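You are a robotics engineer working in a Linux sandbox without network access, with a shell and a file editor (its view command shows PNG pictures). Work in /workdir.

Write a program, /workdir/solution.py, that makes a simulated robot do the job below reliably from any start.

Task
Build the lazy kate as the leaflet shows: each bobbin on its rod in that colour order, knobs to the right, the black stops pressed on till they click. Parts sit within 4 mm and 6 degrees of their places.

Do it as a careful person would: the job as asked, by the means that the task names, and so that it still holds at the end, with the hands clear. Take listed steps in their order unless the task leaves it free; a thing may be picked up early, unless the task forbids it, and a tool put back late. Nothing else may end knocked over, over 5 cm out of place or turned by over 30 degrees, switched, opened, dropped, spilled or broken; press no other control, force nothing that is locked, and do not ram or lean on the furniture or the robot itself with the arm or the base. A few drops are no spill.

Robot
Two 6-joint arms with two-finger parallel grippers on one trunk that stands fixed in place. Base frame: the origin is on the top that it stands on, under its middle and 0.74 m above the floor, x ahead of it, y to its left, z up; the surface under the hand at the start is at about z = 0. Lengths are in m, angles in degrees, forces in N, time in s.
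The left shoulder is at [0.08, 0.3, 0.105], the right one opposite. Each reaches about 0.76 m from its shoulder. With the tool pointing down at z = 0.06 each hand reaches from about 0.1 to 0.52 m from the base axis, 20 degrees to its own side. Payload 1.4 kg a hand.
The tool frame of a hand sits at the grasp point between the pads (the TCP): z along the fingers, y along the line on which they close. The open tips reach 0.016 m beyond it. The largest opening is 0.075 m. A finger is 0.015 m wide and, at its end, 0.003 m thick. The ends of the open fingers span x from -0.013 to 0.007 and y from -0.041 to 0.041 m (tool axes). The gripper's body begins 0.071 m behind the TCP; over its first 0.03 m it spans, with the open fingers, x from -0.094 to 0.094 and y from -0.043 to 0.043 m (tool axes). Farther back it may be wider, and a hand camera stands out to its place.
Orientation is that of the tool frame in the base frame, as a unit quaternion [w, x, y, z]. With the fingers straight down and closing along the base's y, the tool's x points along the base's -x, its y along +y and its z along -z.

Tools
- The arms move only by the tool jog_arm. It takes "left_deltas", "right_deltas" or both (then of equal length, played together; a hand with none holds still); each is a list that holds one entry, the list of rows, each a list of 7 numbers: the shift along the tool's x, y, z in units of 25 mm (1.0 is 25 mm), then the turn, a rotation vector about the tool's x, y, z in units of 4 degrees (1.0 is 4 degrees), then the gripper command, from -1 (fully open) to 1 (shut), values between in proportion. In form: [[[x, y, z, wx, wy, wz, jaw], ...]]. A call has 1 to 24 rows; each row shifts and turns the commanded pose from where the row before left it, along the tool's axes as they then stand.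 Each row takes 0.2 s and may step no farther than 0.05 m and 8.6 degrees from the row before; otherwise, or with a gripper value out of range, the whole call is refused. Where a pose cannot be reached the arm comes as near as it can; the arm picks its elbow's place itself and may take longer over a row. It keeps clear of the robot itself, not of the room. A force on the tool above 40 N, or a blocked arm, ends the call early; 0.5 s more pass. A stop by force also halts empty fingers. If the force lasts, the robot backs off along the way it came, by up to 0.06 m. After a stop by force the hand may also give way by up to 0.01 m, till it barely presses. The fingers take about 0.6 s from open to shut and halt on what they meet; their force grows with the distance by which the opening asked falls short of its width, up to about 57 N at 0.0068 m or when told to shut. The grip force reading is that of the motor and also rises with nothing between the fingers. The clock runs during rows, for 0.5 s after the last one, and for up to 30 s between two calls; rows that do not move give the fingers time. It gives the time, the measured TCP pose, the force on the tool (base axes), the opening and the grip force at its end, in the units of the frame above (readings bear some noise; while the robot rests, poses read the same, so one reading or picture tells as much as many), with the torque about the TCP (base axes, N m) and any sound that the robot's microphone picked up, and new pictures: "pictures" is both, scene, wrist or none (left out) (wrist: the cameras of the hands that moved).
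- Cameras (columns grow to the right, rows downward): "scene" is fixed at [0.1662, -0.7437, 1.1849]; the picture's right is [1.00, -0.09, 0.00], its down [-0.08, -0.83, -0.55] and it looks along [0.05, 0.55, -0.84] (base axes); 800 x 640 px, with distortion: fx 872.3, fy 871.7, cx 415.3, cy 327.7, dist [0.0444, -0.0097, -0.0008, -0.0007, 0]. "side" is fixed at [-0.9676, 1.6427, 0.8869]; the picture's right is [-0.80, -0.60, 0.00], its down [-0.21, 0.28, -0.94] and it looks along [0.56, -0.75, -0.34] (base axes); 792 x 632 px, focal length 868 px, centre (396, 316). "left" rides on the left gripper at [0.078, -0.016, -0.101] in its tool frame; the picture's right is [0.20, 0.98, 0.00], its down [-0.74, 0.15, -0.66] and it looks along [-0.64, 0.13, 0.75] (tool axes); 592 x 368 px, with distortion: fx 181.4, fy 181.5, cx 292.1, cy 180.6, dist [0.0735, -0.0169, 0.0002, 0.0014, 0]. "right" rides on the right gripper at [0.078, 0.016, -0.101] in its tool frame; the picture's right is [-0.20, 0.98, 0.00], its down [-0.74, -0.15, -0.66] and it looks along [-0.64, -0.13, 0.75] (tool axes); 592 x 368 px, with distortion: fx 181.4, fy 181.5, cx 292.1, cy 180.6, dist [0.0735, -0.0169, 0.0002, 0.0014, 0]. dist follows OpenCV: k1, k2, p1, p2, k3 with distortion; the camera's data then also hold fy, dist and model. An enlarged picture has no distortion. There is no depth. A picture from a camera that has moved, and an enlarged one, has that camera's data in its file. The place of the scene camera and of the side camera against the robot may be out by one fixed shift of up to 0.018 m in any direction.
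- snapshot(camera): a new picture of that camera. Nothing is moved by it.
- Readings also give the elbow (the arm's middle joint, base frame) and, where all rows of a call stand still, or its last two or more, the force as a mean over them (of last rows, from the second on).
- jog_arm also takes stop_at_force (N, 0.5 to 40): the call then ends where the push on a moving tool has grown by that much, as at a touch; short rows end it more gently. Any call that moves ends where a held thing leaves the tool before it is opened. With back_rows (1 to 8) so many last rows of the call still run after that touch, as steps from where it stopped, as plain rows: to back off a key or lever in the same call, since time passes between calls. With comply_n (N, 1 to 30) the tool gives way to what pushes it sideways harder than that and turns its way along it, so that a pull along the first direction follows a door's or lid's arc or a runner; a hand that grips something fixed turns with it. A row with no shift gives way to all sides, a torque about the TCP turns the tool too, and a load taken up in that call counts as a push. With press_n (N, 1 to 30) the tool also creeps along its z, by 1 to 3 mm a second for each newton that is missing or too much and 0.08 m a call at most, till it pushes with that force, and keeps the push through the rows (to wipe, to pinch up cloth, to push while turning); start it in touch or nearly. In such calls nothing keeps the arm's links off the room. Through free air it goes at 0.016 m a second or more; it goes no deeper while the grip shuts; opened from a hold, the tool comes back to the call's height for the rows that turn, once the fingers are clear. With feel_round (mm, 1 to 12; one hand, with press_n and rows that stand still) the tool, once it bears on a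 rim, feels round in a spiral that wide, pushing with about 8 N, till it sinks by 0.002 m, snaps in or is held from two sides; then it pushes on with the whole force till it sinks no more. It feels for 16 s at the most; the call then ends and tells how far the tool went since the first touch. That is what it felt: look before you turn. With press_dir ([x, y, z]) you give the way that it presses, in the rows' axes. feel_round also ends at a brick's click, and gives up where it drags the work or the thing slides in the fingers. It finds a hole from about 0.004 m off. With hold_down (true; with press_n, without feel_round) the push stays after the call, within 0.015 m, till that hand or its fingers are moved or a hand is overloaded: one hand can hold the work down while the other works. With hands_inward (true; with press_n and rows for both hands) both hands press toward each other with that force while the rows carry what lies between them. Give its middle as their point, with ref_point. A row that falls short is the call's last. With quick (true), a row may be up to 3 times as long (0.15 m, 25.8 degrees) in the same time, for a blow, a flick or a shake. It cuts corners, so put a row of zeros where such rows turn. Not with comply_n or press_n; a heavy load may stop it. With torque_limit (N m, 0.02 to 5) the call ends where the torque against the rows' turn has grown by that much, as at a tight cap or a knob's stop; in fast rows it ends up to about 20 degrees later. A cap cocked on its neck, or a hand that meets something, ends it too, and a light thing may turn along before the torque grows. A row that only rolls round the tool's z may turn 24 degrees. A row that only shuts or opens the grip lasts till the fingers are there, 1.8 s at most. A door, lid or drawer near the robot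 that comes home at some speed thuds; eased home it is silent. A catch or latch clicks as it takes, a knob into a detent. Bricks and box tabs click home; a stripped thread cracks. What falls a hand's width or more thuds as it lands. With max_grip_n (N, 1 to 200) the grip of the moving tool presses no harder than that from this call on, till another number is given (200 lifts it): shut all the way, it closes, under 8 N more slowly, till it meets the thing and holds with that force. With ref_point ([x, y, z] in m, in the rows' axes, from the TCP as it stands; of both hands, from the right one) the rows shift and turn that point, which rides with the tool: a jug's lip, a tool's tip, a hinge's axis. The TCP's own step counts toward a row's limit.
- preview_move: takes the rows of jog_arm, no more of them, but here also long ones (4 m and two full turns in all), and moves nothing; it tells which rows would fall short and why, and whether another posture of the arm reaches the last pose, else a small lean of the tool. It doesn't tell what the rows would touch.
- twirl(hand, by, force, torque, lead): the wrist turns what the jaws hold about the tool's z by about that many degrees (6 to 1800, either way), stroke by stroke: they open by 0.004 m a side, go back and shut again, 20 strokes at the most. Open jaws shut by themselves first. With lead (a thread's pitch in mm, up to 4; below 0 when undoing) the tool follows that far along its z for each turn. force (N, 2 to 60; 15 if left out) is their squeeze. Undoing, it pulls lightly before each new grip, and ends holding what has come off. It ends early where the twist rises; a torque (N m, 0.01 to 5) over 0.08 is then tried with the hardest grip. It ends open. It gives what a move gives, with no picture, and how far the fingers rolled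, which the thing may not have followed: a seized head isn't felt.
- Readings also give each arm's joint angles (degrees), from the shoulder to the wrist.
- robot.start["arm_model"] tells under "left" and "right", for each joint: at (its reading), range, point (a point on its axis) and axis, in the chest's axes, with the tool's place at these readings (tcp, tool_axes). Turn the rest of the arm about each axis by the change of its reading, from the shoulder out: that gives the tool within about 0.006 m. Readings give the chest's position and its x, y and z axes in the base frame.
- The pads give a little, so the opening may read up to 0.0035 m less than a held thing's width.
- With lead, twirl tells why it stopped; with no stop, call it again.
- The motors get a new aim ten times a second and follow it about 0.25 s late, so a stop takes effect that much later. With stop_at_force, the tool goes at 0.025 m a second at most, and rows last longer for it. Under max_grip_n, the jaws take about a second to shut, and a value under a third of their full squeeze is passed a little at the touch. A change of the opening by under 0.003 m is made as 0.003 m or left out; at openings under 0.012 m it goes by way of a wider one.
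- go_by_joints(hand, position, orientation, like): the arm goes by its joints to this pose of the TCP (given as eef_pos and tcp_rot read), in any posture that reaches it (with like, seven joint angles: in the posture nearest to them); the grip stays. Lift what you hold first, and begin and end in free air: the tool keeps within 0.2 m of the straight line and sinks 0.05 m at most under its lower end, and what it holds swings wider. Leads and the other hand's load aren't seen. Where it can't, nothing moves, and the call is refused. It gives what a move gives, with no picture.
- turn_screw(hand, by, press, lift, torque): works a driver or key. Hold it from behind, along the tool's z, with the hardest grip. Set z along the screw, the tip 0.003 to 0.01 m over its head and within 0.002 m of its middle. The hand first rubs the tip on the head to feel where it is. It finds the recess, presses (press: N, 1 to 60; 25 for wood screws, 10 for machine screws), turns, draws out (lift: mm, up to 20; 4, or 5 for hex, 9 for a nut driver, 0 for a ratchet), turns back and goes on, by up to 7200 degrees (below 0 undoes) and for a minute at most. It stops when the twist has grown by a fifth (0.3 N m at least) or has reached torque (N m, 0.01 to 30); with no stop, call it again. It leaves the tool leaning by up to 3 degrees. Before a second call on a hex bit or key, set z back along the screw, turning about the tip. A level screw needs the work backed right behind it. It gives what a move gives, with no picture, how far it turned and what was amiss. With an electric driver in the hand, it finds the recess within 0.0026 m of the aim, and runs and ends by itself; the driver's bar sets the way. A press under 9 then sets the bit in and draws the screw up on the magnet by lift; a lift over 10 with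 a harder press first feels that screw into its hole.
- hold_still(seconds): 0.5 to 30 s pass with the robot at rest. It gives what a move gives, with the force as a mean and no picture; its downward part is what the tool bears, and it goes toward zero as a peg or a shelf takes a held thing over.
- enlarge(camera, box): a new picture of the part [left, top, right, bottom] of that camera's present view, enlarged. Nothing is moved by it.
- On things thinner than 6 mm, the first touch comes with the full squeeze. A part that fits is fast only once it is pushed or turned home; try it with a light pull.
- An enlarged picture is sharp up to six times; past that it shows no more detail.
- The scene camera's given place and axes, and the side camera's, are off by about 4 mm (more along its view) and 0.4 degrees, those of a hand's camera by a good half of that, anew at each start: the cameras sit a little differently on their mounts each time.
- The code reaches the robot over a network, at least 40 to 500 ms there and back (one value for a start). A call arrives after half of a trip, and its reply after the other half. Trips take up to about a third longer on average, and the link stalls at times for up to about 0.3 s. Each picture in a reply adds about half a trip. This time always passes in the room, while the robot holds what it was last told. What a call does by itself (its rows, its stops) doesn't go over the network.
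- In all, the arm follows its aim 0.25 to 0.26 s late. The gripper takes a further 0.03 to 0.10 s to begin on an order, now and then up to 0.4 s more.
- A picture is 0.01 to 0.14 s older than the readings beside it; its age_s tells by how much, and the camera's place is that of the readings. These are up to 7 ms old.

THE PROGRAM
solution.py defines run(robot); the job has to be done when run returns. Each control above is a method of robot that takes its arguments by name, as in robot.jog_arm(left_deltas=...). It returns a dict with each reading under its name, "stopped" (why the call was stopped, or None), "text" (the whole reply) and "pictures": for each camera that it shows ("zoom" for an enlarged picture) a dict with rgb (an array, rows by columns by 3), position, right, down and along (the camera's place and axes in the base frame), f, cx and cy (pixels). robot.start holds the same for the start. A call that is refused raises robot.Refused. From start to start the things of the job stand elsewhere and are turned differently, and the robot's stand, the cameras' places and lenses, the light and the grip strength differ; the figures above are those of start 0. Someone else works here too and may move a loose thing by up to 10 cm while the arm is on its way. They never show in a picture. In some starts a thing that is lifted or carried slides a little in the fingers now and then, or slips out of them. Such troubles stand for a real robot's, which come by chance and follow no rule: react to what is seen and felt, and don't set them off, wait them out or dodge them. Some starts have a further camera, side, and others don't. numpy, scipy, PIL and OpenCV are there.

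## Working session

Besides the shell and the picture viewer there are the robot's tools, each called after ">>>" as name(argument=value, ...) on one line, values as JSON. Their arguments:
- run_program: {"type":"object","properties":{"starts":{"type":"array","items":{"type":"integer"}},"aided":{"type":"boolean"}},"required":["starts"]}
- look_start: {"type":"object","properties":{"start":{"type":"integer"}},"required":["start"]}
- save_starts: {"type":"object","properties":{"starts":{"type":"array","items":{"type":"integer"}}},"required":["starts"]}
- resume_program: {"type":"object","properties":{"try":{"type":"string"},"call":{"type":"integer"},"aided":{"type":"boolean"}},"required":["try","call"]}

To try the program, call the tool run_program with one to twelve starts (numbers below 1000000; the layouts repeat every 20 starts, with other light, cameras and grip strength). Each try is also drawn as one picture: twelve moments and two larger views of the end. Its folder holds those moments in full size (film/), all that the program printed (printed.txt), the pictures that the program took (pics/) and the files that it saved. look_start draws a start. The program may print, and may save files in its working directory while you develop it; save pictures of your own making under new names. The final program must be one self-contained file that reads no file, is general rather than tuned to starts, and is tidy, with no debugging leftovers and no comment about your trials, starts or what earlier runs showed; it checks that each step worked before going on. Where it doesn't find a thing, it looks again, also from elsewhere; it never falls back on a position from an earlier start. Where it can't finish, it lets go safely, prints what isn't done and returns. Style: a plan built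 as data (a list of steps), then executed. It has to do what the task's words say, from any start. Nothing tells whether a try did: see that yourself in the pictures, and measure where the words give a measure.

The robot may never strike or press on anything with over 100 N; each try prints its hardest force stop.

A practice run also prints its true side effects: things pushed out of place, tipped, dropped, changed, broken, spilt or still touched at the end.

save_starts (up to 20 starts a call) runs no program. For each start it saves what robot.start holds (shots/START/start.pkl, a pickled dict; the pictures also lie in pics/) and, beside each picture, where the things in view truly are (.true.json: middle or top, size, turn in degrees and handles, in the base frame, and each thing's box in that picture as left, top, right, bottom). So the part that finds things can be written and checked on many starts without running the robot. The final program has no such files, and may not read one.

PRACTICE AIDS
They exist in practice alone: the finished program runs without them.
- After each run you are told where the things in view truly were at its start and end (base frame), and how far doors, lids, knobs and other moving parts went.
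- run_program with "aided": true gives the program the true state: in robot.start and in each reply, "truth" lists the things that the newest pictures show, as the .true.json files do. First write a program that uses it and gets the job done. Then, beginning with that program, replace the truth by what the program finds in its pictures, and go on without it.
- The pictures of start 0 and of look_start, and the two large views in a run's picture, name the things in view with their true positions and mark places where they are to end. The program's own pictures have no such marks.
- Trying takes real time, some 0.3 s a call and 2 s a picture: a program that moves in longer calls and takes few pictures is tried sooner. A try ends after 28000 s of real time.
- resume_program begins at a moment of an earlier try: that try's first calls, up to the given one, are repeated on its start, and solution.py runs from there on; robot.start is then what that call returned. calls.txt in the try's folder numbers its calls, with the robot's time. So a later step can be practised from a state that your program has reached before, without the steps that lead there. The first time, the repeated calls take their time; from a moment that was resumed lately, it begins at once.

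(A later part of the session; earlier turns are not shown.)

```bash
cd /workdir; cat src/i_job.py
```

```text
# ---------------------------------------------------------------- the steps

class Job(Handler):
    def find_kit(self):
        """Find the tray in a picture, then learn from close looks at the base how the hands truly lie."""
        guides = [self.tray, self.base] + [part for part in self.parts.values() if part.kind is BOBBIN]
        unknown = self.world.memento()
        for view in chain([self.lenses[self.scene]], map(self.picture, self.lookouts(self.tray.T[:3, 3]))):
            for _, T in self.world.search(view, guides, 180, 5, (-8, -4, 0, 4, 8), 1):
                self.world.put(self.tray, None, T, spread((6, 6, 0.3), (0.05, 0.05, 2)))
            for part in self.parts.values():
                self.world.loosen(part, spread((0.7, 0.7, 0.15), (0.05, 0.05, 0.3)))
            support = self.world.fit([view], self.things)
            log("kit", view.camera.name, [support.counts[g] for g in guides])
            if support.share(self.tray) > 0.7:
                break
            self.world.restore(unknown)
        else:
            raise Setback("the kit isn't to be seen")
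        self.look((self.left.camera,), (self.right.camera,))
        for hand in (self.right, self.left):
            hand.asked_opening = 30
            self.park(hand.other)
            self.travel(hand, self.choose(hand, [self.base.T @ shift(0, hand.side * 20, 75) @ aim(0, 0, lean)
                                                 for lean in (0, 10, 20, 30)]))
            self.look((hand.camera,), (hand.other.camera,))
            self.world.loosen(hand.camera, spread(2, 0))
            if not self.world.fit([self.picture(hand.camera, hand.T[:3, 3], 1.8)], [hand]).share(hand) > 0.6:
                raise Setback(f"the {hand.name} camera doesn't show its fingers")

    def stand_board(self, board):
        """Dip one corner into the slot, draw it to the slot's wall and end, then swing the board down."""
        def tipped(x, y, depth, pitch, roll):
            return shift(x - 100, y, 12 - depth - 31) @ turn(Y, -pitch) @ turn(X, roll) @ shift(100, 0, 31)

        def shots():
            slot = self.around(SLOT_X, slot_y, 38, (220, 0, 75))
            return (left.camera, slot, 1.7), (right.camera, slot, 2.5)

        def look_again():
            self.world.loosen(board, spread(0.5, 1))
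            self.stir_base(1)
            self.look(*shots())

        left, right = self.hands
        self.fetch(left, board, [tipped(4, -2, -30, 7, -5), np.eye(4)])
        corner = inv(board.placing) @ shift(-100, 0, -31)
        slot_y = board.seat[1, 3] / MM
        self.watch_from(right, [shift(20, slot_y - away, 95) @ aim(yaw, lean, 15) for away in (180, 205, 230)
                                for yaw, lean in ((50, 15), (35, 10), (20, 0))],
                        self.around(SLOT_X, slot_y - 9, 30, (200, 0, 30)), self.holding(board))
        self.travel(left, self.holding(board, tipped(4, -2, -20, 7, -5)))
        self.stir_base(0.5)
        self.look((left.camera,), (right.camera,))
        for sweep in (2, 3.5, 5):
            hover = tipped(4, -sweep, -5, 7, -5)
            self.move({left: [self.holding(board, hover)]}, 5)
            self.line_up(board, hover, shots, corner)
            self.nudge(left, [self.holding(board, tipped(*station)) for station in (
                (4, -sweep, 3, 7, -5), (4, sweep + 1, 4, 7, -5), (4, sweep / 2, 6, 7, -2), (4, 0, 8, 6, 0))], 1.5)
            look_again()
            log("dipped", BASE_TOP - (inv(self.base.T) @ board.T @ corner)[2, 3] / MM, board.miss())
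            if (inv(self.base.T) @ board.T @ corner)[2, 3] / MM < BASE_TOP - 2.5:
                break
        else:
            raise Setback(f"the {board.name} didn't find its slot")
        for newtons in (2, 4.5, 7):
            pull, point = -newtons * self.base.T[:3, 0], (board.T @ corner)[:3, 3]
            self.move({left: [left.pushing(self.holding(board, tipped(0, 0, depth, pitch, 0)), share * pull, point)
                              for depth, pitch, share in ((8, 5.5, 1), (8, 0, 1), (15, 0, 0.3))]}, 1.5)
            self.bear_down(board, 12)
            log("swung", newtons, board.miss())
            if board.miss()[2] < 3:
                break
        look_again()
        self.check(board)
        self.release(left, spread(0.3, 0.7))
        self.look(*shots())
        self.check(board)

    def from_right(self):
        """The right hand's shot of the right board."""
        return self.right.camera, self.on_base((-90, -57, 90), (115, -57, 10)), 2.5

    def from_left(self, rod):
        """The left hand's shot of the place where a rod comes out of the left board."""
        return self.left.camera, self.around(rod.seat[0, 3] / MM, 60, 40, (100, 0, 60)), 3

    def start_rod(self, rod):
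        """Put the rod's tip into its hole in the right board, aiming high: the wrist dips when the tip meets the rim."""
        def shots():
            return (left.camera, [rod.T[:3, 3], *self.on_base((x, 30, 60))], 2.5), self.from_right()

        left, right = self.hands
        x = rod.seat[0, 3] / MM
        if right.held is not rod and rod.lodged():
            self.grasp(right, rod, [drawn(-75), np.eye(4)])
        if right.held is rod and rod.tip()[1] > -65 and abs(rod.tip()[2]) < 40:
            self.move({right: [shift(*(-self.base.T[:3, 1] * (rod.tip()[1] + 72))) @ right.T]}, 4)
        if left.held:
            self.put_back(left)
        self.fetch(right, rod, [drawn(-75), np.eye(4)])
        self.watch_from(left, [shift(x - 10, -10, 105) @ aim(yaw, 0, lean)
                               for yaw, lean in ((-20, 25), (-20, 35), (-35, 30), (-20, 15))],
                        self.around(x, -75, 66, (20, 40, 0)), self.holding(rod, drawn(-47)))
        self.travel(right, self.holding(rod, drawn(-75)))
        self.look((left.camera,), (right.camera,))
        for aside, above in ((0, 1.8), (0, 3.8), (1.5, 2), (-1.5, 2), (0, 0)):
            offset = shift(aside, 0, above)
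            self.move({right: [self.holding(rod, offset @ drawn(-61.5))]}, 5)
            self.line_up(rod, offset @ drawn(-61.5), shots, shift(y=ROD_TIP))
            self.nudge(right, [self.holding(rod, offset @ drawn(-49)), self.holding(rod, shift(z=0.5) @ drawn(-48))], 2.5)
            self.stir_base(0.5)
            self.world.loosen(rod, spread(0.2, 0.3))
            self.look(*shots())
            log("started", rod.tip(), rod.miss(), self.support.counts[rod])
            if rod.lodged():
                return
        raise Setback(f"the {rod.name} didn't enter the right board")

    def thread_bobbin(self, bobbin, rod):
        """Hold the bobbin between the boards, push the rod into it and leave it hanging there."""
        def shots():
            return (left.camera, bobbin.corners(25), 2), self.from_right(), (self.scene, bobbin.corners(40), 6)

        left, right = self.hands
        if left.held is not bobbin and bobbin.lodged() and rod.lodged() and rod.tip()[1] > -25:
            return
        if right.held is not rod or not rod.lodged() or rod.askew():
            self.start_rod(rod)
        if rod.tip()[1] > -46:
            self.move({right: [self.holding(rod, drawn(-49))]}, 3)
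            self.settle(right, self.holding(rod, drawn(-49)), 1.5, 1.5)
        self.fetch(left, bobbin, [shift(z=55), np.eye(4)])
        if not bobbin.lodged():
            self.travel(left, self.holding(bobbin, shift(z=55)))
            self.line_up(bobbin, shift(z=52), shots, mm=1.1, degrees=0.8)
            for aside in (0, -3, 3):
                self.nudge(left, [self.holding(bobbin, shift(0, aside, height)) for height in (52, 36)], 4)
                log("between", aside, bobbin.miss())
                if bobbin.miss()[2] < 41:
                    break
                self.move({left: [self.holding(bobbin, shift(0, aside, 54))]}, 5)
            else:
                raise Setback(f"the {bobbin.name} didn't go between the boards")
            self.nudge(left, [self.holding(bobbin, shift(y=aside))], 6)
        self.line_up(bobbin, np.eye(4), shots, mm=1.3, degrees=0.9)
        last = next((y for y in range(30, -15, -5) if self.clearance(right, self.holding(rod, drawn(y)), self.things) > 12), -15)
        for depth in (-25, last):
            if rod.lodged():
                self.move({right: [self.holding(rod, drawn(depth))]}, 4)
            if rod.tip()[1] < depth - 8:
                raise Setback(f"the {rod.name} didn't enter the {bobbin.name}")
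        self.stir_base(0.5)
        self.world.loosen(rod, spread(0.3, 0.5))
        self.look(*shots())
        log("threaded", depth, rod.tip(), rod.miss(), bobbin.miss(), self.support.counts[rod])
        if not rod.lodged() or rod.tip()[1] < depth - 10:
            raise Setback(f"the {rod.name} didn't enter the {bobbin.name}")
        self.check(bobbin)
        self.release(left, spread(1, 1))

    def push_home(self, bobbin, rod):
        """Steer the rod's tip, which the bobbin hides, through the left board till the knob is home."""
        def shots():
            axis = level(rod.T)
            along = apply(inv(axis), self.on_base((0, 1.5, ROD_Z))[0])[1] / MM
            self.world.put(bobbin, rod, inv(rod.T) @ axis @ shift(0, along, -1.2), spread((0.3, 1.5, 0.15), (0.15, 0, 0.3)))
            camera, points, zoom = self.from_left(rod)
            return (camera, [*points, *self.on_base((x, -57, 70))], zoom), self.from_right()

        def look_again():
            self.stir_base(1)
            self.world.loosen(rod, spread(0.3, 0.5))
            self.look(*shots())

        left, right = self.hands
        x = rod.seat[0, 3] / MM
        if right.held is rod and rod.askew():
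            self.release(right, spread(1, 2))
        if right.held is not rod:
            self.grasp(right, rod, [np.eye(4)])
        self.watch_from(left, [shift(x, 125, 85) @ aim(-90, -lean, roll) for lean, roll in ((35, 0), (35, 15), (25, 0), (35, -15))],
                        self.around(x, 60, ROD_Z, (16, 0, 16)), self.holding(rod))
        for aside, above in ((0, 0.4), (0, 2), (1.5, 0.4), (-1.5, 0.4), (0, -1)):
            if rod.tip()[1] > 53:
                break
            self.move({right: [self.holding(rod, drawn(39, aside, above))]}, 4)
            self.world.loosen(rod, spread(0.3, 0.7))
            self.line_up(rod, drawn(39, aside, above), shots, shift(y=ROD_TIP), 1.1, 1)
            self.nudge(right, [self.holding(rod, drawn(58, aside, above))], 2.5)
            look_again()
            log("second hole", rod.tip(), self.support.counts[rod])
        if rod.tip()[1] <= 53:
            raise Setback(f"the {rod.name} didn't enter the left board")
        self.move({right: [self.holding(rod, shift(y=4))]}, 3)
        look_again()
        self.check(rod, bobbin)
        self.move({right: [right.T]})
        self.release(right, spread(0.5, 0.7))
        self.world.hand_over(bobbin, self.base)

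    def press_stop(self, stop, rod):
        """Hold the rod by its knob and press the stop onto its tip till it clicks."""
        def shots():
            return [self.from_left(rod)]

        left, right = self.hands
        if not stop.clicked:
            if right.held is not rod:
                self.grasp(right, rod, [np.eye(4)])
                self.stir_base(1)
            if left.held is not stop and stop.lodged():
                self.grasp(left, stop, [np.eye(4)])
            if not stop.lodged():
                self.fetch(left, stop, [shift(y=35), np.eye(4)])
                self.travel(left, self.holding(stop, shift(y=35)))
                self.look((left.camera,), *shots())
                self.move({left: [self.holding(stop, shift(y=18))]}, 5)
                self.line_up(stop, shift(y=18), shots)
            self.nudge(left, [self.holding(stop, shift(y=2))], 2)
            self.world.loosen(stop, spread(0.3, 0.7))
            self.stir_base(1)
            self.look(*shots())
            log("on tip", stop.miss(), rod.miss(), self.support.counts[stop])
            if stop.miss()[1] - rod.miss()[1] < 10:
                self.squeeze(stop, rod)
        if not stop.clicked:
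            self.move({left: [self.holding(stop, shift(y=30))]}, 4)
            raise Setback(f"the {stop.name} didn't click")
        for hand in self.hands:
            if hand.held:
                self.release(hand, spread(0.7, 0.7))
        self.stir_base(1.5)
        self.look(*shots(), (right.camera, rod.corners(20), 3))
        self.check(stop, rod)

    def squeeze(self, stop, rod):
        """Push the stop and the rod against each other, harder and harder till the click, and ease off."""
        places = {self.left: self.holding(stop, shift(y=2)), self.right: self.holding(rod)}
        for newtons in range(8, 29, 4):
            paths = {hand: [hand.pushing(places[hand], sign * newtons * self.base.T[:3, 1], hand.held.T[:3, 3])] * 2
                     for hand, sign in zip(self.hands, (-1, 1))}
            if stop.clicked or not self.move(paths, 6):
                break
        self.move({self.left: [self.holding(stop)], self.right: [self.holding(rod)]}, 10)

    def plant_post(self, post):
        """Lower the post into its hole, lifting and aiming anew where it meets the rim."""
        def shots():
            return [(hand.camera, self.around(POST_X, 0, 40, (50, 50, 80)), 4) for hand in self.hands]

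        left, right = self.hands
        rim = BASE_TOP - POST_FLOOR
        self.fetch(left, post, [shift(z=rim + 18), np.eye(4)])
        self.watch_from(right, [shift(x, -225, 75) @ aim(yaw, 25, lean)
                                for lean in (0, 15) for x, yaw in ((-110, 80), (-100, 60), (-90, 45))],
                        self.around(POST_X, -8, 25, (20, 0, 26)), self.holding(post))
        self.travel(left, self.holding(post, shift(z=rim + 18)))
        self.look((left.camera,), (right.camera,))
        for x, y in ((0, 0), (0, 0), (0, 1), (0, -1), (1, 0), (-1, 0)):
            self.move({left: [self.holding(post, shift(x, y, rim + 4))]}, 5)
            self.world.loosen(post, spread(0.5, 0.7))
            self.line_up(post, shift(x, y, rim + 2.5), shots, mm=0.7)
            self.nudge(left, [self.holding(post, shift(x, y, rim - 7))], 1.5)
            log("dipped", post.miss())
            if post.miss()[2] < rim - 3.5:
                break
        else:
            raise Setback("the post didn't find its hole")
        self.move({left: [self.holding(post, shift(z=-1))]}, 2)
        self.bear_down(post, 8)
        self.stir_base(1)
        self.world.loosen(post, spread(1, 1))
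        self.look(*shots())
        self.check(post)
        self.release(left, spread(0.5, 1))
        self.look(*shots())
        self.check(post)

    def stand_clear(self):
        """Take the hands off to the sides, from where they see the whole kate."""
        for hand in self.hands:
            self.watch_from(hand, [shift(-30, hand.side * 205, 110) @ aim(-hand.side * yaw, -hand.side * 15, lean)
                                   for yaw in (70, 50, 30) for lean in (0, 15, 25)],
                            self.around(-10, hand.side * 35, 55, (200, 70, 20)), hand.other.T)

    def look_over(self):
        """With the hands clear, see that every part is still in its seat."""
        self.stand_clear()
        self.stir_base(1)
        self.look(*((hand.camera, self.around(0, 0, 40, (250, 170, 100)), 3) for hand in self.hands))
        self.check(*self.parts.values())

    def carry_out(self, step):
        """Try a step till it works; gives what stood in its way if it never does."""
        for _ in range(ATTEMPTS):
            try:
                self.recover()
                step.action(self, *(self.parts[name] for name in step.parts))
                return None
            except self.troubles as setback:
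                trouble = setback
                log("SETBACK", step.label, setback)
                print(f"{step.label}: {setback}")
        return trouble

    def give_up(self):
        self.let_go()
        with suppress(*self.troubles):
            self.stand_clear()


# ---------------------------------------------------------------- the plan

ATTEMPTS = 5
Step = namedtuple("Step", "label action parts")
PLAN = [
    Step("find the kit", Job.find_kit, []),
    Step("stand the right board in its slot", Job.stand_board, ["right board"]),
    Step("stand the left board in its slot", Job.stand_board, ["left board"]),
    Step("start the far rod", Job.start_rod, ["far rod"]),
    Step("thread the teal bobbin", Job.thread_bobbin, ["teal bobbin", "far rod"]),
    Step("push the far rod home", Job.push_home, ["teal bobbin", "far rod"]),
    Step("start the middle rod", Job.start_rod, ["middle rod"]),
    Step("thread the yellow bobbin", Job.thread_bobbin, ["yellow bobbin", "middle rod"]),
    Step("push the middle rod home", Job.push_home, ["yellow bobbin", "middle rod"]),
    Step("start the near rod", Job.start_rod, ["near rod"]),
    Step("thread the red bobbin", Job.thread_bobbin, ["red bobbin", "near rod"]),
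    Step("push the near rod home", Job.push_home, ["red bobbin", "near rod"]),
    Step("press the far stop on", Job.press_stop, ["far stop", "far rod"]),
    Step("press the middle stop on", Job.press_stop, ["middle stop", "middle rod"]),
    Step("press the near stop on", Job.press_stop, ["near stop", "near rod"]),
    Step("plant the guide post", Job.plant_post, ["post"]),
    Step("look the kate over", Job.look_over, []),
]


def run(robot):
    job = Job(robot)
    for number, step in enumerate(PLAN):
        if job.carry_out(step):
            job.give_up()
            print("Not done: " + "; ".join(left.label for left in PLAN[number:]) + ".")
            return
    print("The lazy kate is built.")
```

```bash
cd /workdir; cat src/g_watching.py; cat src/e_arms.py
```

```text
# ---------------------------------------------------------------- finding the parts

class Watcher(Rig):
    def __init__(self, robot):
        super().__init__(robot)
        self.tray = self.world.add(Node("tray", shift(330, 0, 0), tray_shape()), spread(0, 0))
        self.world.add(Scenery("surroundings", np.eye(4), surroundings_shape(), self.tray))
        self.parts = {name: self.world.add(Part(name, *entry, self.tray), spread(0, 0)) for name, entry in KIT.items()}
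        self.base = self.parts["base"]
        for part in self.parts.values():
            part.base = self.base
        self.things = [self.tray, *self.parts.values()]
        self.views, self.support = [], Support()

    def on_base(self, *points):
        return apply(self.base.T, np.array(points) * MM)

    def around(self, x, y, z, size):
        """The corners of a box on the base."""
        return self.on_base(*((x, y, z) + SIGNS * size / 2))

    def stir_base(self, mm):
        self.world.loosen(self.base, spread((mm, mm, 0), (0, 0, mm / 2)))

    def look(self, *shots):
        """Take pictures and correct the world by them; the base may have been pushed, and a held part may have slid."""
        self.views = [self.picture(*shot) for shot in shots]
        self.support = self.world.fit(self.views, self.things)
        self.refit(self.base, spread((5, 5, 0), (0, 0, 2.5)), enough=0.5)
        if self.support.share(self.base, max) < 0.3:
            self.follow_base()
        for hand in self.hands:
            if hand.held:
                part, slide = hand.held, spread((5, 0.3, 5), (0.5, 4, 0.5))
                self.refit(part, slide, hand.T)
                self.refit(part, slide, hand.T, 0.55, [shift(z=-drop) @ hand.T @ turn(Y, swing) @ part.local
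                                                       for drop, swing in SLIDES])
                part.astray = self.support.share(part, max) < part.kind.shows
                if part.astray:
                    raise Setback(f"the {part.name} isn't seen where the fingers should have it")

    def follow_base(self):
        """Search for the base round its last place; if it shows clearly elsewhere, the step has to begin anew."""
        self.views.append(self.picture(self.scene, self.base.T[:3, 3], 2))
        built = [self.base] + [part for part in self.parts.values() if part.parent is self.base]
        places = self.world.search(self.views[-1], built, 120, 3, range(-40, 41, 4), 3)
        if self.refit(self.base, spread((3, 3, 0), (0, 0, 3)), guesses=[T for _, T in places]):
            raise Setback("the base has been moved")

    def refit(self, part, deviation, frame=None, enough=0.75, guesses=None, toll=0.3):
        """Where the last pictures bear a part out poorly, try whether it fits them clearly better nearby."""
        if not self.support.share(part) < enough:
            return False
        best = kept = self.world.memento()
        needed = self.support.score(part, toll) + 3
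        for guess in guesses or [part.T]:
            part.local = inv(part.parent.T) @ guess
            self.world.loosen(part, deviation, frame)
            support = self.world.fit(self.views, [part])
            if support.score(part) > needed and support.share(part) > 0.4:
                log("REFIT", part.name, self.support.counts[part], support.counts[part], tw(inv(kept[0][self.world.nodes.index(part)]) @ part.local))
                best, needed, self.support.counts[part] = self.world.memento(), support.score(part), support.counts[part]
            self.world.restore(kept)
        self.world.restore(best)
        return best is not kept

    def check(self, *parts):
        """Make sure, by the last pictures, that these parts are in their seats."""
        for part in parts:
            self.refit(part, spread(4, 3))
            miss = np.abs(part.miss())
            log("check", part.name, part.miss(), self.support.counts[part])
            if np.any(np.r_[miss[:3], miss[3:].max()] > part.kind.play) or self.support.share(part, max) < 0.22:
                raise Setback(f"the {part.name} isn't seen in its place")

    def watch_from(self, hand, places, points, work):
        """Send the free hand to the place, of these on the base, that best shows the points while the other is at `work`."""
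        def merit(rank):
            with hand.supposed_at(poses[rank]):
                view = 25 * self.in_sight(hand.camera, points) + self.elbow_room()
            return self.rating(hand, [poses[rank]], room=12) + view - 0.3 * rank

        hand.asked_opening = 5
        poses = [hand.feasible(self.base.T @ place, 5) for place in places]
        with hand.other.supposed_at(work):
            best = max(range(len(poses)), key=merit)
        if np.any(np.greater(gap(hand.T, poses[best]), (8, 4))):
            self.travel(hand, poses[best])

    def park(self, hand, work=None):
        """Take the hand off to its own side, beyond where the other one is to work, unless it holds a part that is lodged."""
        if not (hand.held and hand.held.lodged()):
            beyond = 0 if work is None else np.clip(hand.side * apply(inv(self.base.T), work)[1] / MM, 0, 300)
            place = self.base.T @ shift(0, hand.side * (260 + beyond), 170 if hand.held or beyond > 50 else 115)
            goal = self.choose(hand, [place @ aim(0, 0, lean) for lean in (10, 20, 30)])
            if np.any(np.greater(gap(hand.T, goal), (15, 8))):
                super().travel(hand, goal)

    def travel(self, hand, goal):
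        """If the hand can't get to its goal, the other one makes room."""
        try:
            super().travel(hand, goal)
        except Unreachable:
            self.park(hand.other, goal[:3, 3])
            super().travel(hand, goal)

    def lookouts(self, middle):
        """Cameras that look at a point, in turn: the nearest free hand's from three sides above it, then the scene's."""
        hand = max(self.hands, key=lambda hand: (not hand.held, hand.side * middle[1]))
        hand.asked_opening = 5
        self.park(hand.other)
        for yaw in (-80, 0, 80):
            with suppress(Unreachable):
                self.travel(hand, hand.feasible(pose(middle * (1, 1, 0)) @ turn(Z, yaw) @ shift(-40, 0, 150) @ aim()))
                yield hand.camera
        yield self.scene

    def survey(self, part, middle, mm):
        """Sightings of the room within so far of a point."""
        sightings = []
        for camera in self.lookouts(middle):
            self.look((camera,))
            sightings.append(Sighting(self.world, self.picture(camera, middle + SIGNS * (mm, mm, 25) * MM, 6), part.shape))
        return sightings

    def lose(self, part):
        """Take a part out of sight and out of the way, deep below its last place."""
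        self.world.put(part, self.tray, inv(self.tray.T) @ shift(z=-1e5) @ part.T, spread(0, 0))

    def seek(self, part):
        """Search for a lost part round its last place and then to either side: widely, then closely at what looks like it."""
        last, size = np.r_[part.middle()[:2], 30 * MM], np.ptp(part.shape.skin, axis=0).max() / MM
        for middle in (last, last + 180 * MM * Y, last - 180 * MM * Y):
            guesses = likely_poses(self.survey(part, middle, 130), part.kind.axis, middle, 70, self.world.random)
            places = [apply(T, part.shape.middle) for T in guesses]
            for place in places[:1] + [place for place in places if np.linalg.norm(place - places[0]) > 30 * MM][:1]:
                sightings = self.survey(part, place, 25 + size / 2)
                guesses = likely_poses(sightings, part.kind.axis, place, 12, self.world.random)[:8]
                T, share = best_fit(sightings, self.things, guesses)
                T, share = best_fit(sightings, self.things, [T @ twin for twin in (SAME, *part.kind.twins)])
                log("sought", part.name, place / MM, apply(T, part.shape.middle) / MM, (T[:3, :3] @ part.kind.axis).round(2).tolist(), round(T[2, 2], 2), share)
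                if share > 0.45:
                    self.world.put(part, self.tray, inv(self.tray.T) @ T, spread(1.5, 1.5))
                    return
        raise Setback(f"the {part.name} isn't to be found")


# ---------------------------------------------------------------- the arms

JOINTS = [0, 1, 3, 4, 5, 6]
JOINT_DOUBT = np.array([1, 1, 1.2, 2.5, 2.2, 2.2]) * DEG
STIFFNESS = np.array([290, 290, 290, 13.5, 13.5, 13.5])  # N m per radian
PLAY = spread(1.0, 0.35)
FULL_OPENING, WRIST_WIDTH = 75, 110


class Hand(Node):
    """A gripper. Its unknowns are the offsets of the six joint readings and a play that changes as it moves."""
    size = 12

    def __init__(self, side, start):
        super().__init__(side, np.eye(4))
        model, chest = start["arm_model"][side], pose(start["chest position"], np.transpose(start["chest axes"]))
        self.zero, self.limits = np.radians(model["at"])[JOINTS], np.radians(model["range"])[JOINTS]
        self.pivots = apply(chest, np.array(model["point"])[JOINTS])
        self.axes = unit(np.array(model["axis"])[JOINTS]) @ chest[:3, :3].T
        self.home = chest @ pose(model["tcp"], square(np.transpose(model["tool_axes"])))
        self.errors, self.links = np.zeros(12), Scenery("links", np.eye(4))
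        self.read(start)
        self.command, self.asked_opening, self.held, self.width = self.reading, FULL_OPENING, None, 0
        self.side = 1 if side == "left" else -1
        self.mount = inv(self.reading) @ camera_pose(start["pictures"][side])

    def chain(self, joints):
        """The tool's pose, its twist per joint and the joints' places."""
        R, t, axes, pivots = np.eye(3), np.zeros(3), [], []
        for axis, pivot, angle in zip(self.axes, self.pivots, joints - self.zero):
            axes.append(R @ axis)
            pivots.append(R @ pivot + t)
            R = R @ rot(axis * angle)
            t = pivots[-1] - R @ pivot
        T = pose(t, R) @ self.home
        return T, np.c_[np.cross(axes, T[:3, 3] - pivots) @ T[:3, :3], axes @ T[:3, :3]].T, np.array(pivots)

    def solve(self, T):
        """The joint readings at which the tool truly has this pose, or None."""
        joints = self.zero.copy()
        joints[0] = np.arctan2(*(T[1::-1, 3] - self.pivots[0, 1::-1]))
        for _ in range(50):
            now, jacobian, _ = self.chain(joints)
            miss = pose_twist(inv(now) @ T)
            if np.abs(miss).max() < 1e-4:
                return joints - self.errors[:6]
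            step = np.linalg.solve(jacobian.T @ jacobian + 1e-5 * np.eye(6), jacobian.T @ miss)
            joints += step * min(1, 0.5 / np.abs(step).max())
        return None

    def nearest(self, T, slack=3):
        """Joint readings within their ranges that put the tool at this place, turned as nearly as can be."""
        low, high = (self.limits + np.array([slack, -slack]) * DEG).T
        joints, weights = self.solve(T), np.repeat([1, 0.01], 3)
        if joints is not None and np.all((low <= joints) & (joints <= high)):
            return joints
        joints = np.clip(self.zero if joints is None else joints, low, high)
        for _ in range(30):
            now, jacobian, _ = self.chain(joints + self.errors[:6])
            jacobian, miss = weights[:, None] * jacobian, weights * pose_twist(inv(now) @ T)
            free = np.ones(6, bool)
            for _ in range(3):
                step = np.linalg.solve((jacobian * free).T @ (jacobian * free) + 2e-5 * np.eye(6), miss @ jacobian * free)
                free &= ~((joints <= low) & (step < 0) | (joints >= high) & (step > 0))
            joints = np.clip(joints + step * min(1, 0.3 / (np.abs(step).max() + 1e-9)), low, high)
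        return joints

    def tool(self, joints):
        """The tool's true pose at these joint readings."""
        return self.chain(joints + self.errors[:6])[0]

    def feasible(self, T, slack=3):
        return self.tool(self.nearest(T, slack))

    def pushing(self, T, force, point):
        """The pose to ask of the soft joints so that the tool stays at T while it pushes so at a point."""
        joints = self.nearest(T, 0)
        now, jacobian, _ = self.chain(joints + self.errors[:6])
        wrench = np.r_[force @ T[:3, :3], np.cross(point - T[:3, 3], force) @ T[:3, :3]]
        return T @ inv(now) @ self.tool(joints + wrench @ jacobian / STIFFNESS)

    def slack(self, T):
        """Degrees left to the nearest joint limit at this pose."""
        joints = self.solve(T)
        return -90 if joints is None else np.min([joints - self.limits[:, 0], self.limits[:, 1] - joints]) / DEG

    def error(self, joints):
        """The true pose of the tool as seen from the pose that is read."""
        return inv(self.chain(joints)[0]) @ self.chain(joints + self.errors[:6])[0] @ twist_pose(self.errors[6:])

    def reading_at(self, T):
        joints = self.solve(T)
        return T @ inv(self.error(self.joints if joints is None else joints))

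    def presumed_command(self):
        """What the joints are aiming at after a call that fell short, as the force tells."""
        if np.linalg.norm(self.force) < 10:
            return self.reading
        return self.reading_at(self.pushing(self.T, -self.force, self.T[:3, 3]))

    def bend(self, joints):
        places = self.chain(joints)[2]
        self.links.shape, self.wrist = link_shape(places), places[3:]

    @contextmanager
    def supposed_at(self, T):
        """Within this block the world has the arm at another pose."""
        kept = self.local, self.shape, self.links.shape, self.wrist
        self.local, self.shape = T, self.shape if self.held else gripper_shape(self.asked_opening)
        self.bend(self.nearest(T, 0))
        yield
        self.local, self.shape, self.links.shape, self.wrist = kept

    def grips(self):
        return -5 < self.opening - self.width < 2

    def read(self, reply):
        w, *xyz = reply[self.name + "_tcp_rot"]
        self.reading = pose(reply[self.name + "_eef_pos"], Rotation.from_quat([*xyz, w]).as_matrix())
        self.joints = np.radians(reply[self.name + "_joint angles"])[JOINTS]
        self.force = np.array(reply[self.name + "_force"])
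        self.opening = reply[self.name + "_grip_width"] / MM
        self.shape = gripper_shape(round(self.opening, 1))
        self.twists = np.c_[self.chain(self.joints + self.errors[:6])[1], np.eye(6)]
        self.restore(self.errors)
        self.bend(self.joints)

    def basis(self):
        return self.twists

    def nudge(self, step):
        self.restore(self.errors + step)

    def memento(self):
        return self.errors

    def restore(self, memento):
        self.errors = memento
        self.local = self.reading @ self.error(self.joints)


class Setback(Exception):
    """Something didn't go as planned; the step is to be tried again."""


class Unreachable(Setback):
    """A hand can't get to where it is wanted."""


class Rig:
    """The robot's motions and cameras, which keep the world model up to date."""

    def __init__(self, robot):
        self.robot, self.world = robot, World()
        self.troubles = Setback, robot.Refused, np.linalg.LinAlgError
        self.left, self.right = self.hands = [Hand(side, robot.start) for side in ("left", "right")]
        self.left.other, self.right.other = self.right, self.left
        for hand in self.hands:
            self.world.add(hand, np.r_[JOINT_DOUBT, PLAY])
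            hand.camera = self.world.add(Node(hand.name, hand.mount, parent=hand), spread(2, 0.25))
            self.world.add(hand.links)
        self.world.add(Scenery("mast", np.eye(4), mast_shape()))
        self.arms = [*self.hands, self.left.links, self.right.links]
        self.scene = self.world.add(Node("scene", camera_pose(robot.start["pictures"]["scene"])), spread(7, 0.4))
        self.lenses = {camera: View(robot.start["pictures"][camera.name], camera)
                       for camera in (self.scene, self.left.camera, self.right.camera)}

    def call(self, tool, **arguments):
        reply = getattr(self.robot, tool)(**arguments)
        for hand in self.hands:
            if hand.held and re.search("heard:.*(snap|click)", reply["text"]):
                hand.held.clicked = True
            joints = hand.joints
            hand.read(reply)
            keep = np.r_[np.ones(6), np.full(6, np.exp(-np.linalg.norm(hand.joints - joints) / (50 * DEG)))]
            hand.restore(hand.errors * keep)
            self.world.cov[hand.slot] *= keep[:, None]
            self.world.cov[:, hand.slot] *= keep
            self.world.loosen(hand, np.r_[np.zeros(6), PLAY * np.sqrt(1.01 - keep[-1] ** 2)])
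        return reply

    def play(self, tracks):
        """Send each hand along its list of commanded poses; tells whether all of them were within reach."""
        count = max(map(len, tracks.values()))
        for first in range(0, count, 24):
            pieces = {hand: [hand.command] + [track[min(k, len(track) - 1)] for k in range(first, min(first + 24, count))]
                      for hand, track in tracks.items()}
            rows = {hand.name + "_deltas": [[[*(pose_twist(inv(A) @ B) / spread(25, 4)).tolist(),
                                              1 - 2 * hand.asked_opening / FULL_OPENING]
                                             for A, B in zip(piece, piece[1:])]] for hand, piece in pieces.items()}
            reply = self.call("jog_arm", **rows)
            short = [hand for hand in pieces if reply["stopped"] or f"{hand.name} hand out of reach" in reply["text"]]
            for hand, piece in pieces.items():
                hand.command = hand.presumed_command() if hand in short else piece[-1]
            if reply["stopped"]:
                raise Setback(reply["stopped"])
            for hand in self.hands:
                if hand.held and not hand.grips():
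                    raise Setback(f"the {hand.held.name} slipped from the fingers")
            if short:
                return False
        return True

    def move(self, paths, speed=25):
        """Move the hands through true poses, by at most `speed` millimetres a row."""
        return self.play({hand: glide([hand.command] + [hand.reading_at(T) for T in path], speed, min(speed / 3, 8))
                          for hand, path in paths.items()})

    def nudge(self, hand, goals, speed):
        """As `move`, but reckoned from where the hand has come to rest, so that its lag is kept out."""
        lag = hand.command @ inv(hand.reading)
        self.play({hand: glide([hand.command] + [lag @ hand.reading_at(T) for T in goals], speed, speed / 2)})

    def settle(self, hand, goal, mm=1.0, degrees=0.6, point=np.eye(4)):
        """Work a point that rides with the hand towards its goal against the joints' friction; ease off if it is held up."""
        command, force, first = hand.command, hand.force, gap(hand.T @ point, goal @ point)[0]
        for _ in range(4):
            miss = gap(hand.T @ point, goal @ point)
            if miss[0] < mm and miss[1] < degrees:
                return
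            if np.linalg.norm(hand.force) > np.linalg.norm(force) + 12:
                break
            share = np.clip(1 - 1 / max(miss[0], 1), 0.55, 1)
            self.play({hand: glide([hand.command, hand.command @ inv(hand.T) @ blend(hand.T, goal, share)], 4, 2)})
        if gap(hand.T @ point, goal @ point)[0] > max(2 * mm, 0.7 * first):
            self.play({hand: glide([hand.command, command], 4, 2)})

    def lower(self, hand, mm):
        """Go straight down, step by step, till the hand bears on something or has gone so far; then ease off."""
        forces = []
        while len(forces) < mm / 3 and max(forces, default=0) < min(forces + [3]) + 6:
            self.play({hand: [shift(z=-3) @ hand.command]})
            forces.append(hand.force[2])
        self.move({hand: [hand.T]})

    def grip(self, hand, opening):
        hand.asked_opening = min(opening, FULL_OPENING)
        self.play({hand: [hand.command] * 2})

    def clearance(self, hand, T, ignore=(), opening=None, limit=14):
        """Millimetres between the hand at this pose, with what it holds, and all else."""
        points = apply(T, gripper_shape(round(hand.opening if opening is None else opening)).skin)
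        if hand.held:
            points = np.vstack([points, apply(T @ hand.held.local, hand.held.shape.skin)])
        return self.room(points, (hand, hand.links, hand.held, *ignore), limit)

    def room(self, points, ignore, limit):
        room = min(limit * MM, points[:, 2].min())
        for node in self.world.nodes:
            if node.shape is not None and node not in ignore:
                room = node.shape.distance(points, node.T, room)
        return room / MM

    def elbow_room(self):
        """Millimetres between the wrists, and between either gripper and the other arm, up to what the robot wants."""
        room = min(np.linalg.norm(self.left.wrist[:, None] - self.right.wrist, axis=2).min() - WRIST_WIDTH * MM, 35 * MM)
        return min(hand.other.links.shape.distance(apply(hand.T, hand.shape.skin), np.eye(4), room) for hand in self.hands) / MM

    def rating(self, hand, poses, ignore=(), opening=None, room=4):
        """How far inside the joints' ranges and how free of other things the hand is at these poses."""
        slack = min(hand.slack(T) for T in poses)
        if slack < 2:
            return slack - 100
        free = min(self.clearance(hand, T, ignore, opening, room) for T in poses)
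        return min(slack, 12) + 6 * (free - room)

    def choose(self, hand, poses):
        """The first of these poses that suits the hand, or else the least bad."""
        return max(enumerate(poses), key=lambda pair: self.rating(hand, [pair[1]], room=14) - 0.3 * pair[0])[1]

    def in_sight(self, camera, points):
        """The share of these points that a camera sees."""
        lens, eye, local = self.lenses[camera], camera.T[:3, 3], apply(inv(camera.T), points)
        core, _, _, screened = self.world.cast(eye, unit(points - eye))
        free = np.minimum(core, screened) > np.linalg.norm(local, axis=1) - MM
        return np.mean(free & (local[:, 2] > 0) & lens.inside(lens.pixels(local), 25))

    def route(self, hand, goal):
        """Poses that take the hand up, across by its joints and down to the goal, clear of all that is in the way."""
        opening = hand.opening if hand.held else max(hand.opening, hand.asked_opening)
        with hand.supposed_at(goal):
            crowded = self.elbow_room() < 10
        if crowded or hand.slack(goal) < 0:
            raise Unreachable(f"the {hand.name} hand can't reach its goal")
        rooms = [self.clearance(hand, T, opening=opening) - 3 for T in (hand.T, goal)]
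        for margin in (10, 4, -5):
            for height in np.arange(max(hand.T[2, 3], goal[2, 3]), 0.26, 0.012):
                first, last = (hand.nearest(pose((*T[:2, 3], height), T[:3, :3])) for T in (hand.T, goal))
                count = int(max(np.abs(last - first).max() / (6 * DEG), gap(hand.tool(first), hand.tool(last))[0] / 22)) + 1
                across = [hand.tool(joints) for joints in np.linspace(first, last, count + 1)]
                up, down = glide([hand.T, across[0]], 22, 6)[:-1], glide([across[-1], goal], 22, 6)
                legs = (across, margin), (up, min(margin, rooms[0])), (down, min(margin, rooms[1]))
                if all(self.clearance(hand, T, opening=opening) >= room for leg, room in legs for T in leg):
                    return [hand.feasible(T, 1) for T in up] + across + [hand.feasible(T, 1) for T in down[:-1]] + [goal]
        raise Unreachable(f"the {hand.name} hand has no free way")

    def travel(self, hand, goal):
        """Go to a goal by a free way; back off along it if the arm is held up."""
        way = [hand.T]
        for _ in range(2):
            path = self.route(hand, goal)
            self.move({hand: path}, 28)
            if np.any(np.greater(gap(hand.reading, hand.command), (6, 2.5))):
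                hand.command = hand.reading
            if np.all(np.less(gap(hand.T, goal), (7, 3))):
                return
            way += path[:np.argmin([sum(gap(hand.T, T)) for T in path])]
        self.move({hand: way[:-4:-1]}, 10)
        raise Unreachable(f"the {hand.name} hand didn't get to its goal")

    def picture(self, camera, points=None, zoom=1.0):
        """A view from a camera, enlarged round these points by `zoom` at the most."""
        lens = self.lenses[camera]
        if points is None:
            picture = self.robot.snapshot(camera=camera.name)["pictures"][camera.name]
        else:
            uv = np.clip(lens.pixels(apply(inv(camera.T), np.atleast_2d(points))), 0, lens.extent)
            half = lens.extent / 2 * np.clip(np.max(1.1 * np.ptp(uv, axis=0) / lens.extent), 1 / zoom, 1)
            middle = np.clip((uv.min(0) + uv.max(0)) / 2, half, lens.extent - half)
            box = np.r_[middle - half, middle + half].tolist()
            picture = self.robot.enlarge(camera=camera.name, box=box)["pictures"]["zoom"]
        if camera.parent is not None:
            hand = camera.parent
            hand.reading = camera_pose(picture) @ inv(hand.mount)
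            hand.restore(hand.errors)
        return View(picture, camera)
```

```bash
cd /workdir; cat t17.py; echo ------; cat t20.py; echo -----; cat t24.py; echo -----; cat x9.py; echo ----; cat off.py; cat build.py; cat lint.py; cat x3.py
```

```text
from off import *
import common
def fresh(i):
    R=types.SimpleNamespace(start=common.start(i),Refused=KeyError); j=Job(R)
    b=[t for t in common.truth(i) if t['name']=='lazy kate base'][0]
    j.tray.local=pose([b['centre'][0],b['centre'][1],0])@turn(Z,b.get('yaw',0) if abs(b.get('yaw',0))<20 else 0)
    return j
ST={'board':[shift(4,-2,30),np.eye(4)],'rod':[drawn(-75),np.eye(4)],'bobbin':[shift(z=55),np.eye(4)],'stop':[shift(y=35),np.eye(4)],'post':[shift(z=34),np.eye(4)]}
ORDER=['right board','left board','far rod','teal bobbin','middle rod','yellow bobbin','near rod','red bobbin','far stop','middle stop','near stop','post']
def seat(j,n): p=j.parts[n]; p.parent=j.base; p.local=p.seat
if __name__=='__main__':
  for i in range(int(sys.argv[1]),int(sys.argv[2])):
    j=fresh(i); o=f'{i} {j.tray.T[:2,3]/MM} '
    for n in ORDER:
        p=j.parts[n]; h=j.right if 'rod' in n else j.left; st=ST[n.split()[-1]]
        pl=j.plan_grasp(h,p,st,p.T,-200); o+=f' {n[:1]}{n.split()[-1][:3]}:g{p.kind.holds.index(pl[0].hold)},{pl[0].rating:.0f}' if pl else f' {n}:NONE'
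        seat(j,n)
    print(o,flush=True)
------
from t17 import *
def lie(j,n,x,y,z,yaw,att):
    p=j.parts[n]; p.local=inv(j.tray.T)@j.base.T@p.resting(np.array([x,y,z])*MM,turn(Z,yaw)@att); return p
def why(j,h,p,T,w):
    P=apply(T,gripper_shape(w).skin)
    return f'sl{h.slack(T):.0f}',[(x.name[:6],round(d)) for x in j.world.nodes if x.shape is not None and x not in [p,*j.arms] for d in [x.shape.distance(P,x.T,0.004)/MM] if d<2.5]
if __name__=='__main__':
  for i in (0,1):
    j=fresh(i); n='post'
    for m in ORDER[:ORDER.index(n)]: seat(j,m)
    h=j.left; p=j.parts[n]
    for spin in range(165,330,15):
        g=shift(z=42)@turn(Z,spin)@turn(X,90)@tip_grasp(4,90,-35)
        print(i,spin,'seat',*why(j,h,p,j.base.T@p.seat@g,26),*why(j,h,p,j.base.T@p.seat@shift(z=34)@g,26))
    for yaw in range(0,360,45):
        lie(j,n,0,165,-10,yaw,turn(Y,90)); o=[]
        for ya,lean in ((90,-35),(90,0),(-90,0)):
            g=shift(z=42)@turn(Z,270)@turn(X,90)@tip_grasp(4,ya,lean); o+=why(j,h,p,p.T@g,26)
        print(i,'pick',yaw,*o)
-----
from t23 import *
for s in sys.argv[1:]:
    j,p=case(s); h=j.left; st=ST['board']; print(s,p.name,tw(inv(j.base.T)@p.T))
    for k in range(4):
        t=time.time(); pl=j.plan_grasp(h,p,st,p.T,SNUG)
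        if pl: print('direct',p.kind.holds.index(pl[0].hold),round(pl[0].rating),f'{time.time()-t:.0f}s'); break
        try: takes,rest=j.plan_move(h,p,st)
        except Unreachable as e: print('   NONE',f'{time.time()-t:.0f}s'); break
        print([(x.hand.name,x.hold.width,x.hold.tilt,tw(x.hold.grasp)[:3],round(x.rating)) for x in takes],tw(inv(j.base.T)@rest),f'{time.time()-t:.0f}s',flush=True); p.local=inv(j.tray.T)@rest
-----
def drop_in_travel(j, name, share):
    """The fingers open for a moment part way along the next carry of this part."""
    route = j.route
    def once(hand, goal):
        path = route(hand, goal)
        if hand.held and hand.held.name == name:
            del j.route
            k = max(int(len(path) * share), 1)
            track = glide([hand.command] + [hand.reading_at(T) for T in path[:k + 2]], 28, 8)
            if len(track) > 20: j.play({hand: track[:-8]}); track = track[-8:]
            rows = [[*(pose_twist(inv(A) @ B) / spread(25, 4)).tolist(), 1 if i < len(track) - 3 else 1 - 2 * (hand.width + 16) / 75] for i, (A, B) in enumerate(zip([hand.command] + track, track))]
            j.call("jog_arm", **{hand.name + "_deltas": [rows]}); hand.command = track[-1]
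            log("MISCHIEF drop", name, _S["n"], hand.held.T[:3, 3] / MM, round(share, 2))
            j.call("jog_arm", **{hand.name + "_deltas": [[[0, 0, 0, 0, 0, 0, 1]] * 4]})
            raise Setback("dropped")
        return path
    j.route = once
def rng():
    return np.random.default_rng(int(abs(float(_pk.load(open("start.pkl", "rb"))["pictures"]["scene"]["position"][0])) * 1e4))
def drive(robot, steps, mischief):
    import traceback
    j, tag = begin(robot)
    first = 0 if tag is None else int(tag.split()[0]) + 1
    plan = mischief(j, rng())
    for k in steps:
        if k < first: continue
        try:
            if k in plan: drop_in_travel(j, *plan[k])
            if j.carry_out(PLAN[k]):
                checkpoint(j, f"{k - 1} failed"); j.give_up(); print("NOT DONE from", PLAN[k].label); _flush(None); return
        except Exception as e:
            log("FAILED", k, traceback.format_exc()); print("failed", k, e); checkpoint(j, f"{k - 1} crashed"); return
        checkpoint(j, f"{k} {PLAN[k].label}")
    print("built")
def mischief(j, r):
    plan = {}
    for p, options in ((0.4, [(1, "right board"), (2, "left board")]), (0.6, [(3, "far rod"), (6, "middle rod"), (9, "near rod")]),
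                       (0.45, [(4, "teal bobbin"), (7, "yellow bobbin"), (10, "red bobbin")]), (0.6, [(12, "far stop"), (13, "middle stop"), (14, "near stop")]), (0.6, [(15, "post")])):
        k, name = options[r.integers(len(options))]; share = r.uniform(0.05, 0.95)
        if r.random() < p: plan[k] = (name, share)
    log("PLANNED", plan)
    return plan
def run(robot):
    drive(robot, range(17), mischief)
----
"""offline: a Job at a checkpoint, with the pictures of given calls"""
import sys,pickle,json,glob,os,types,numpy as np,cv2,time
exec(''.join(open(f).read() for f in sorted(glob.glob('/workdir/src/*.py'))))
np.set_printoptions(precision=1,suppress=True,linewidth=200)
log=print
def tw(T): return pose_twist(T)/spread(1,1)
def load_picture(path):
    p=json.load(open(path[:-4]+'.json')); p['rgb']=cv2.imread(path)[:,:,::-1].copy(); return p
def pic_of(run,call):
    calls=[l.split() for l in open(f'runs/{run}/calls.txt')]
    k=[int(c[0]) for c in calls if c[3] in('snapshot','enlarge')].index(call)
    return load_picture([f for f in sorted(glob.glob(f'runs/{run}/pics/*.png')) if '/000_' not in f][k])
def job_at(run,n,call=None,file='state'):
    R=types.SimpleNamespace(start=pickle.load(open(f'runs/{run}/start.pkl','rb')),Refused=KeyError); j=Job(R); N=j.world.nodes; ALL=N
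    st=pickle.load(open(f'runs/{run}/{file}_{n:03d}.pkl','rb')); rec=pickle.load(open(f'runs/{run}/rec.pkl','rb'))
    if not any(x[0]=='mast' for x in st['nodes']): N=[x for x in N if x.name!='mast']
    for node,(name,m,p) in zip(N,st['nodes']): node.parent=None if p is None else N[p]; node.restore(m)
    for h,(c,o,held,mount) in zip(j.hands,st['hands']):
        h.command,h.asked_opening,h.held,h.mount=c,o,None if held is None else N[held],mount
        r=[r for r in rec if r['side']==h.name and r['n']<=(call or n)][-1]
        h.reading,h.joints=r['reading'],r['joints']; h.width=(st.get("widths") or [h.held.kind.holds[0].width if h.held else 0]*2)[j.hands.index(h)]; h.opening=h.width-2 if h.held else o; h.shape=gripper_shape(h.opening)
        h.twists=np.c_[h.chain(h.joints+h.errors[:6])[1],np.eye(6)]; h.restore(h.errors); h.bend(h.joints)
    for k,p in st['placing'].items(): j.parts[k].placing,j.parts[k].grasp,j.parts[k].lay=p
    j.world.cov=st['cov']; return j
def feed(j,run,calls):
    it=iter(calls)
    def f(camera,**kw):
        p=pic_of(run,next(it)); return dict(pictures={camera:p,'zoom':p})
    j.robot.snapshot=j.robot.enlarge=f
def overlay(j,path):
    ims=[]
    for v in j.views:
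        m=Marks(j.world,v,j.things,4,2); im=v.rgb.copy()
        uv,_=m.linearise(j.world); off,odds=m.candidates(uv,3); ok=((np.abs(off)<1)&(odds>0)).any(1)
        for p,o in zip(np.round(uv).astype(int),ok):
            if 0<=p[0]<im.shape[1] and 0<=p[1]<im.shape[0]: im[p[1],p[0]]=(0,255,0) if o else (255,0,255)
        ims.append(im[:368,:592])
    return np.hstack(ims)
import sys,glob,re
src=''.join(open(f).read() for f in sorted(glob.glob('/workdir/src/*.py')))
if len(sys.argv)>1: src+=open('/workdir/hook.py').read()+open(sys.argv[1]).read()
else: src=''.join(l for l in src.splitlines(True) if not re.match(r'\s*log\(',l) and not l.rstrip().endswith('# dev'))
open('/workdir/solution.py','w').write(src); compile(src,'solution.py','exec')
import ast,re,collections
src=open('solution.py').read(); t=ast.parse(src)
words=collections.Counter(re.findall(r'[A-Za-z_]\w*',re.sub(r'""".*?"""|#.*','',src,flags=re.S*0)))
for n in ast.walk(t):
    names=[]
    if isinstance(n,(ast.FunctionDef,ast.ClassDef)): names=[n.name]
    elif isinstance(n,(ast.Import,ast.ImportFrom)): names=[a.asname or a.name for a in n.names]
    elif isinstance(n,ast.Name) and isinstance(n.ctx,ast.Store): names=[n.id]
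    elif isinstance(n,ast.Attribute) and isinstance(n.ctx,ast.Store): names=[n.attr]
    for x in names:
        if words[x]<2 and x not in('run','_'): print('once:',x,n.lineno)
for f in ast.walk(t):
    if isinstance(f,ast.FunctionDef):
        st={n.id for n in ast.walk(f) if isinstance(n,ast.Name) and isinstance(n.ctx,ast.Store)}|{a.arg for a in f.args.args}
        ld={n.id for n in ast.walk(f) if isinstance(n,ast.Name) and isinstance(n.ctx,ast.Load)}
        u=st-ld-{'_','self'}
        if u: print('unused in',f.name,u)
print('long',[(i+1,len(l)) for i,l in enumerate(src.split('\n')) if len(l)>132]); print(len(src.split('\n')),'lines'); print([l for l in src.split('\n') if re.search(r'\blog\(|open\(|dev\b|truth|pickle',l)])
def run(robot):
    import traceback
    j, tag = begin(robot)
    first = 0 if tag is None else int(tag.split()[0]) + 1
    for k, step in enumerate(PLAN):
        if k < first or k > _S.get('last', 99): continue
        try:
            if j.carry_out(step):
                checkpoint(j, f"{k - 1} failed"); j.give_up(); print("NOT DONE from", step.label); _flush(None); return
        except Exception as e:
            log("FAILED", k, traceback.format_exc()); print("failed", k, e); checkpoint(j, f"{k - 1} crashed"); return
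        checkpoint(j, f"{k} {step.label}")
    print("built")
```

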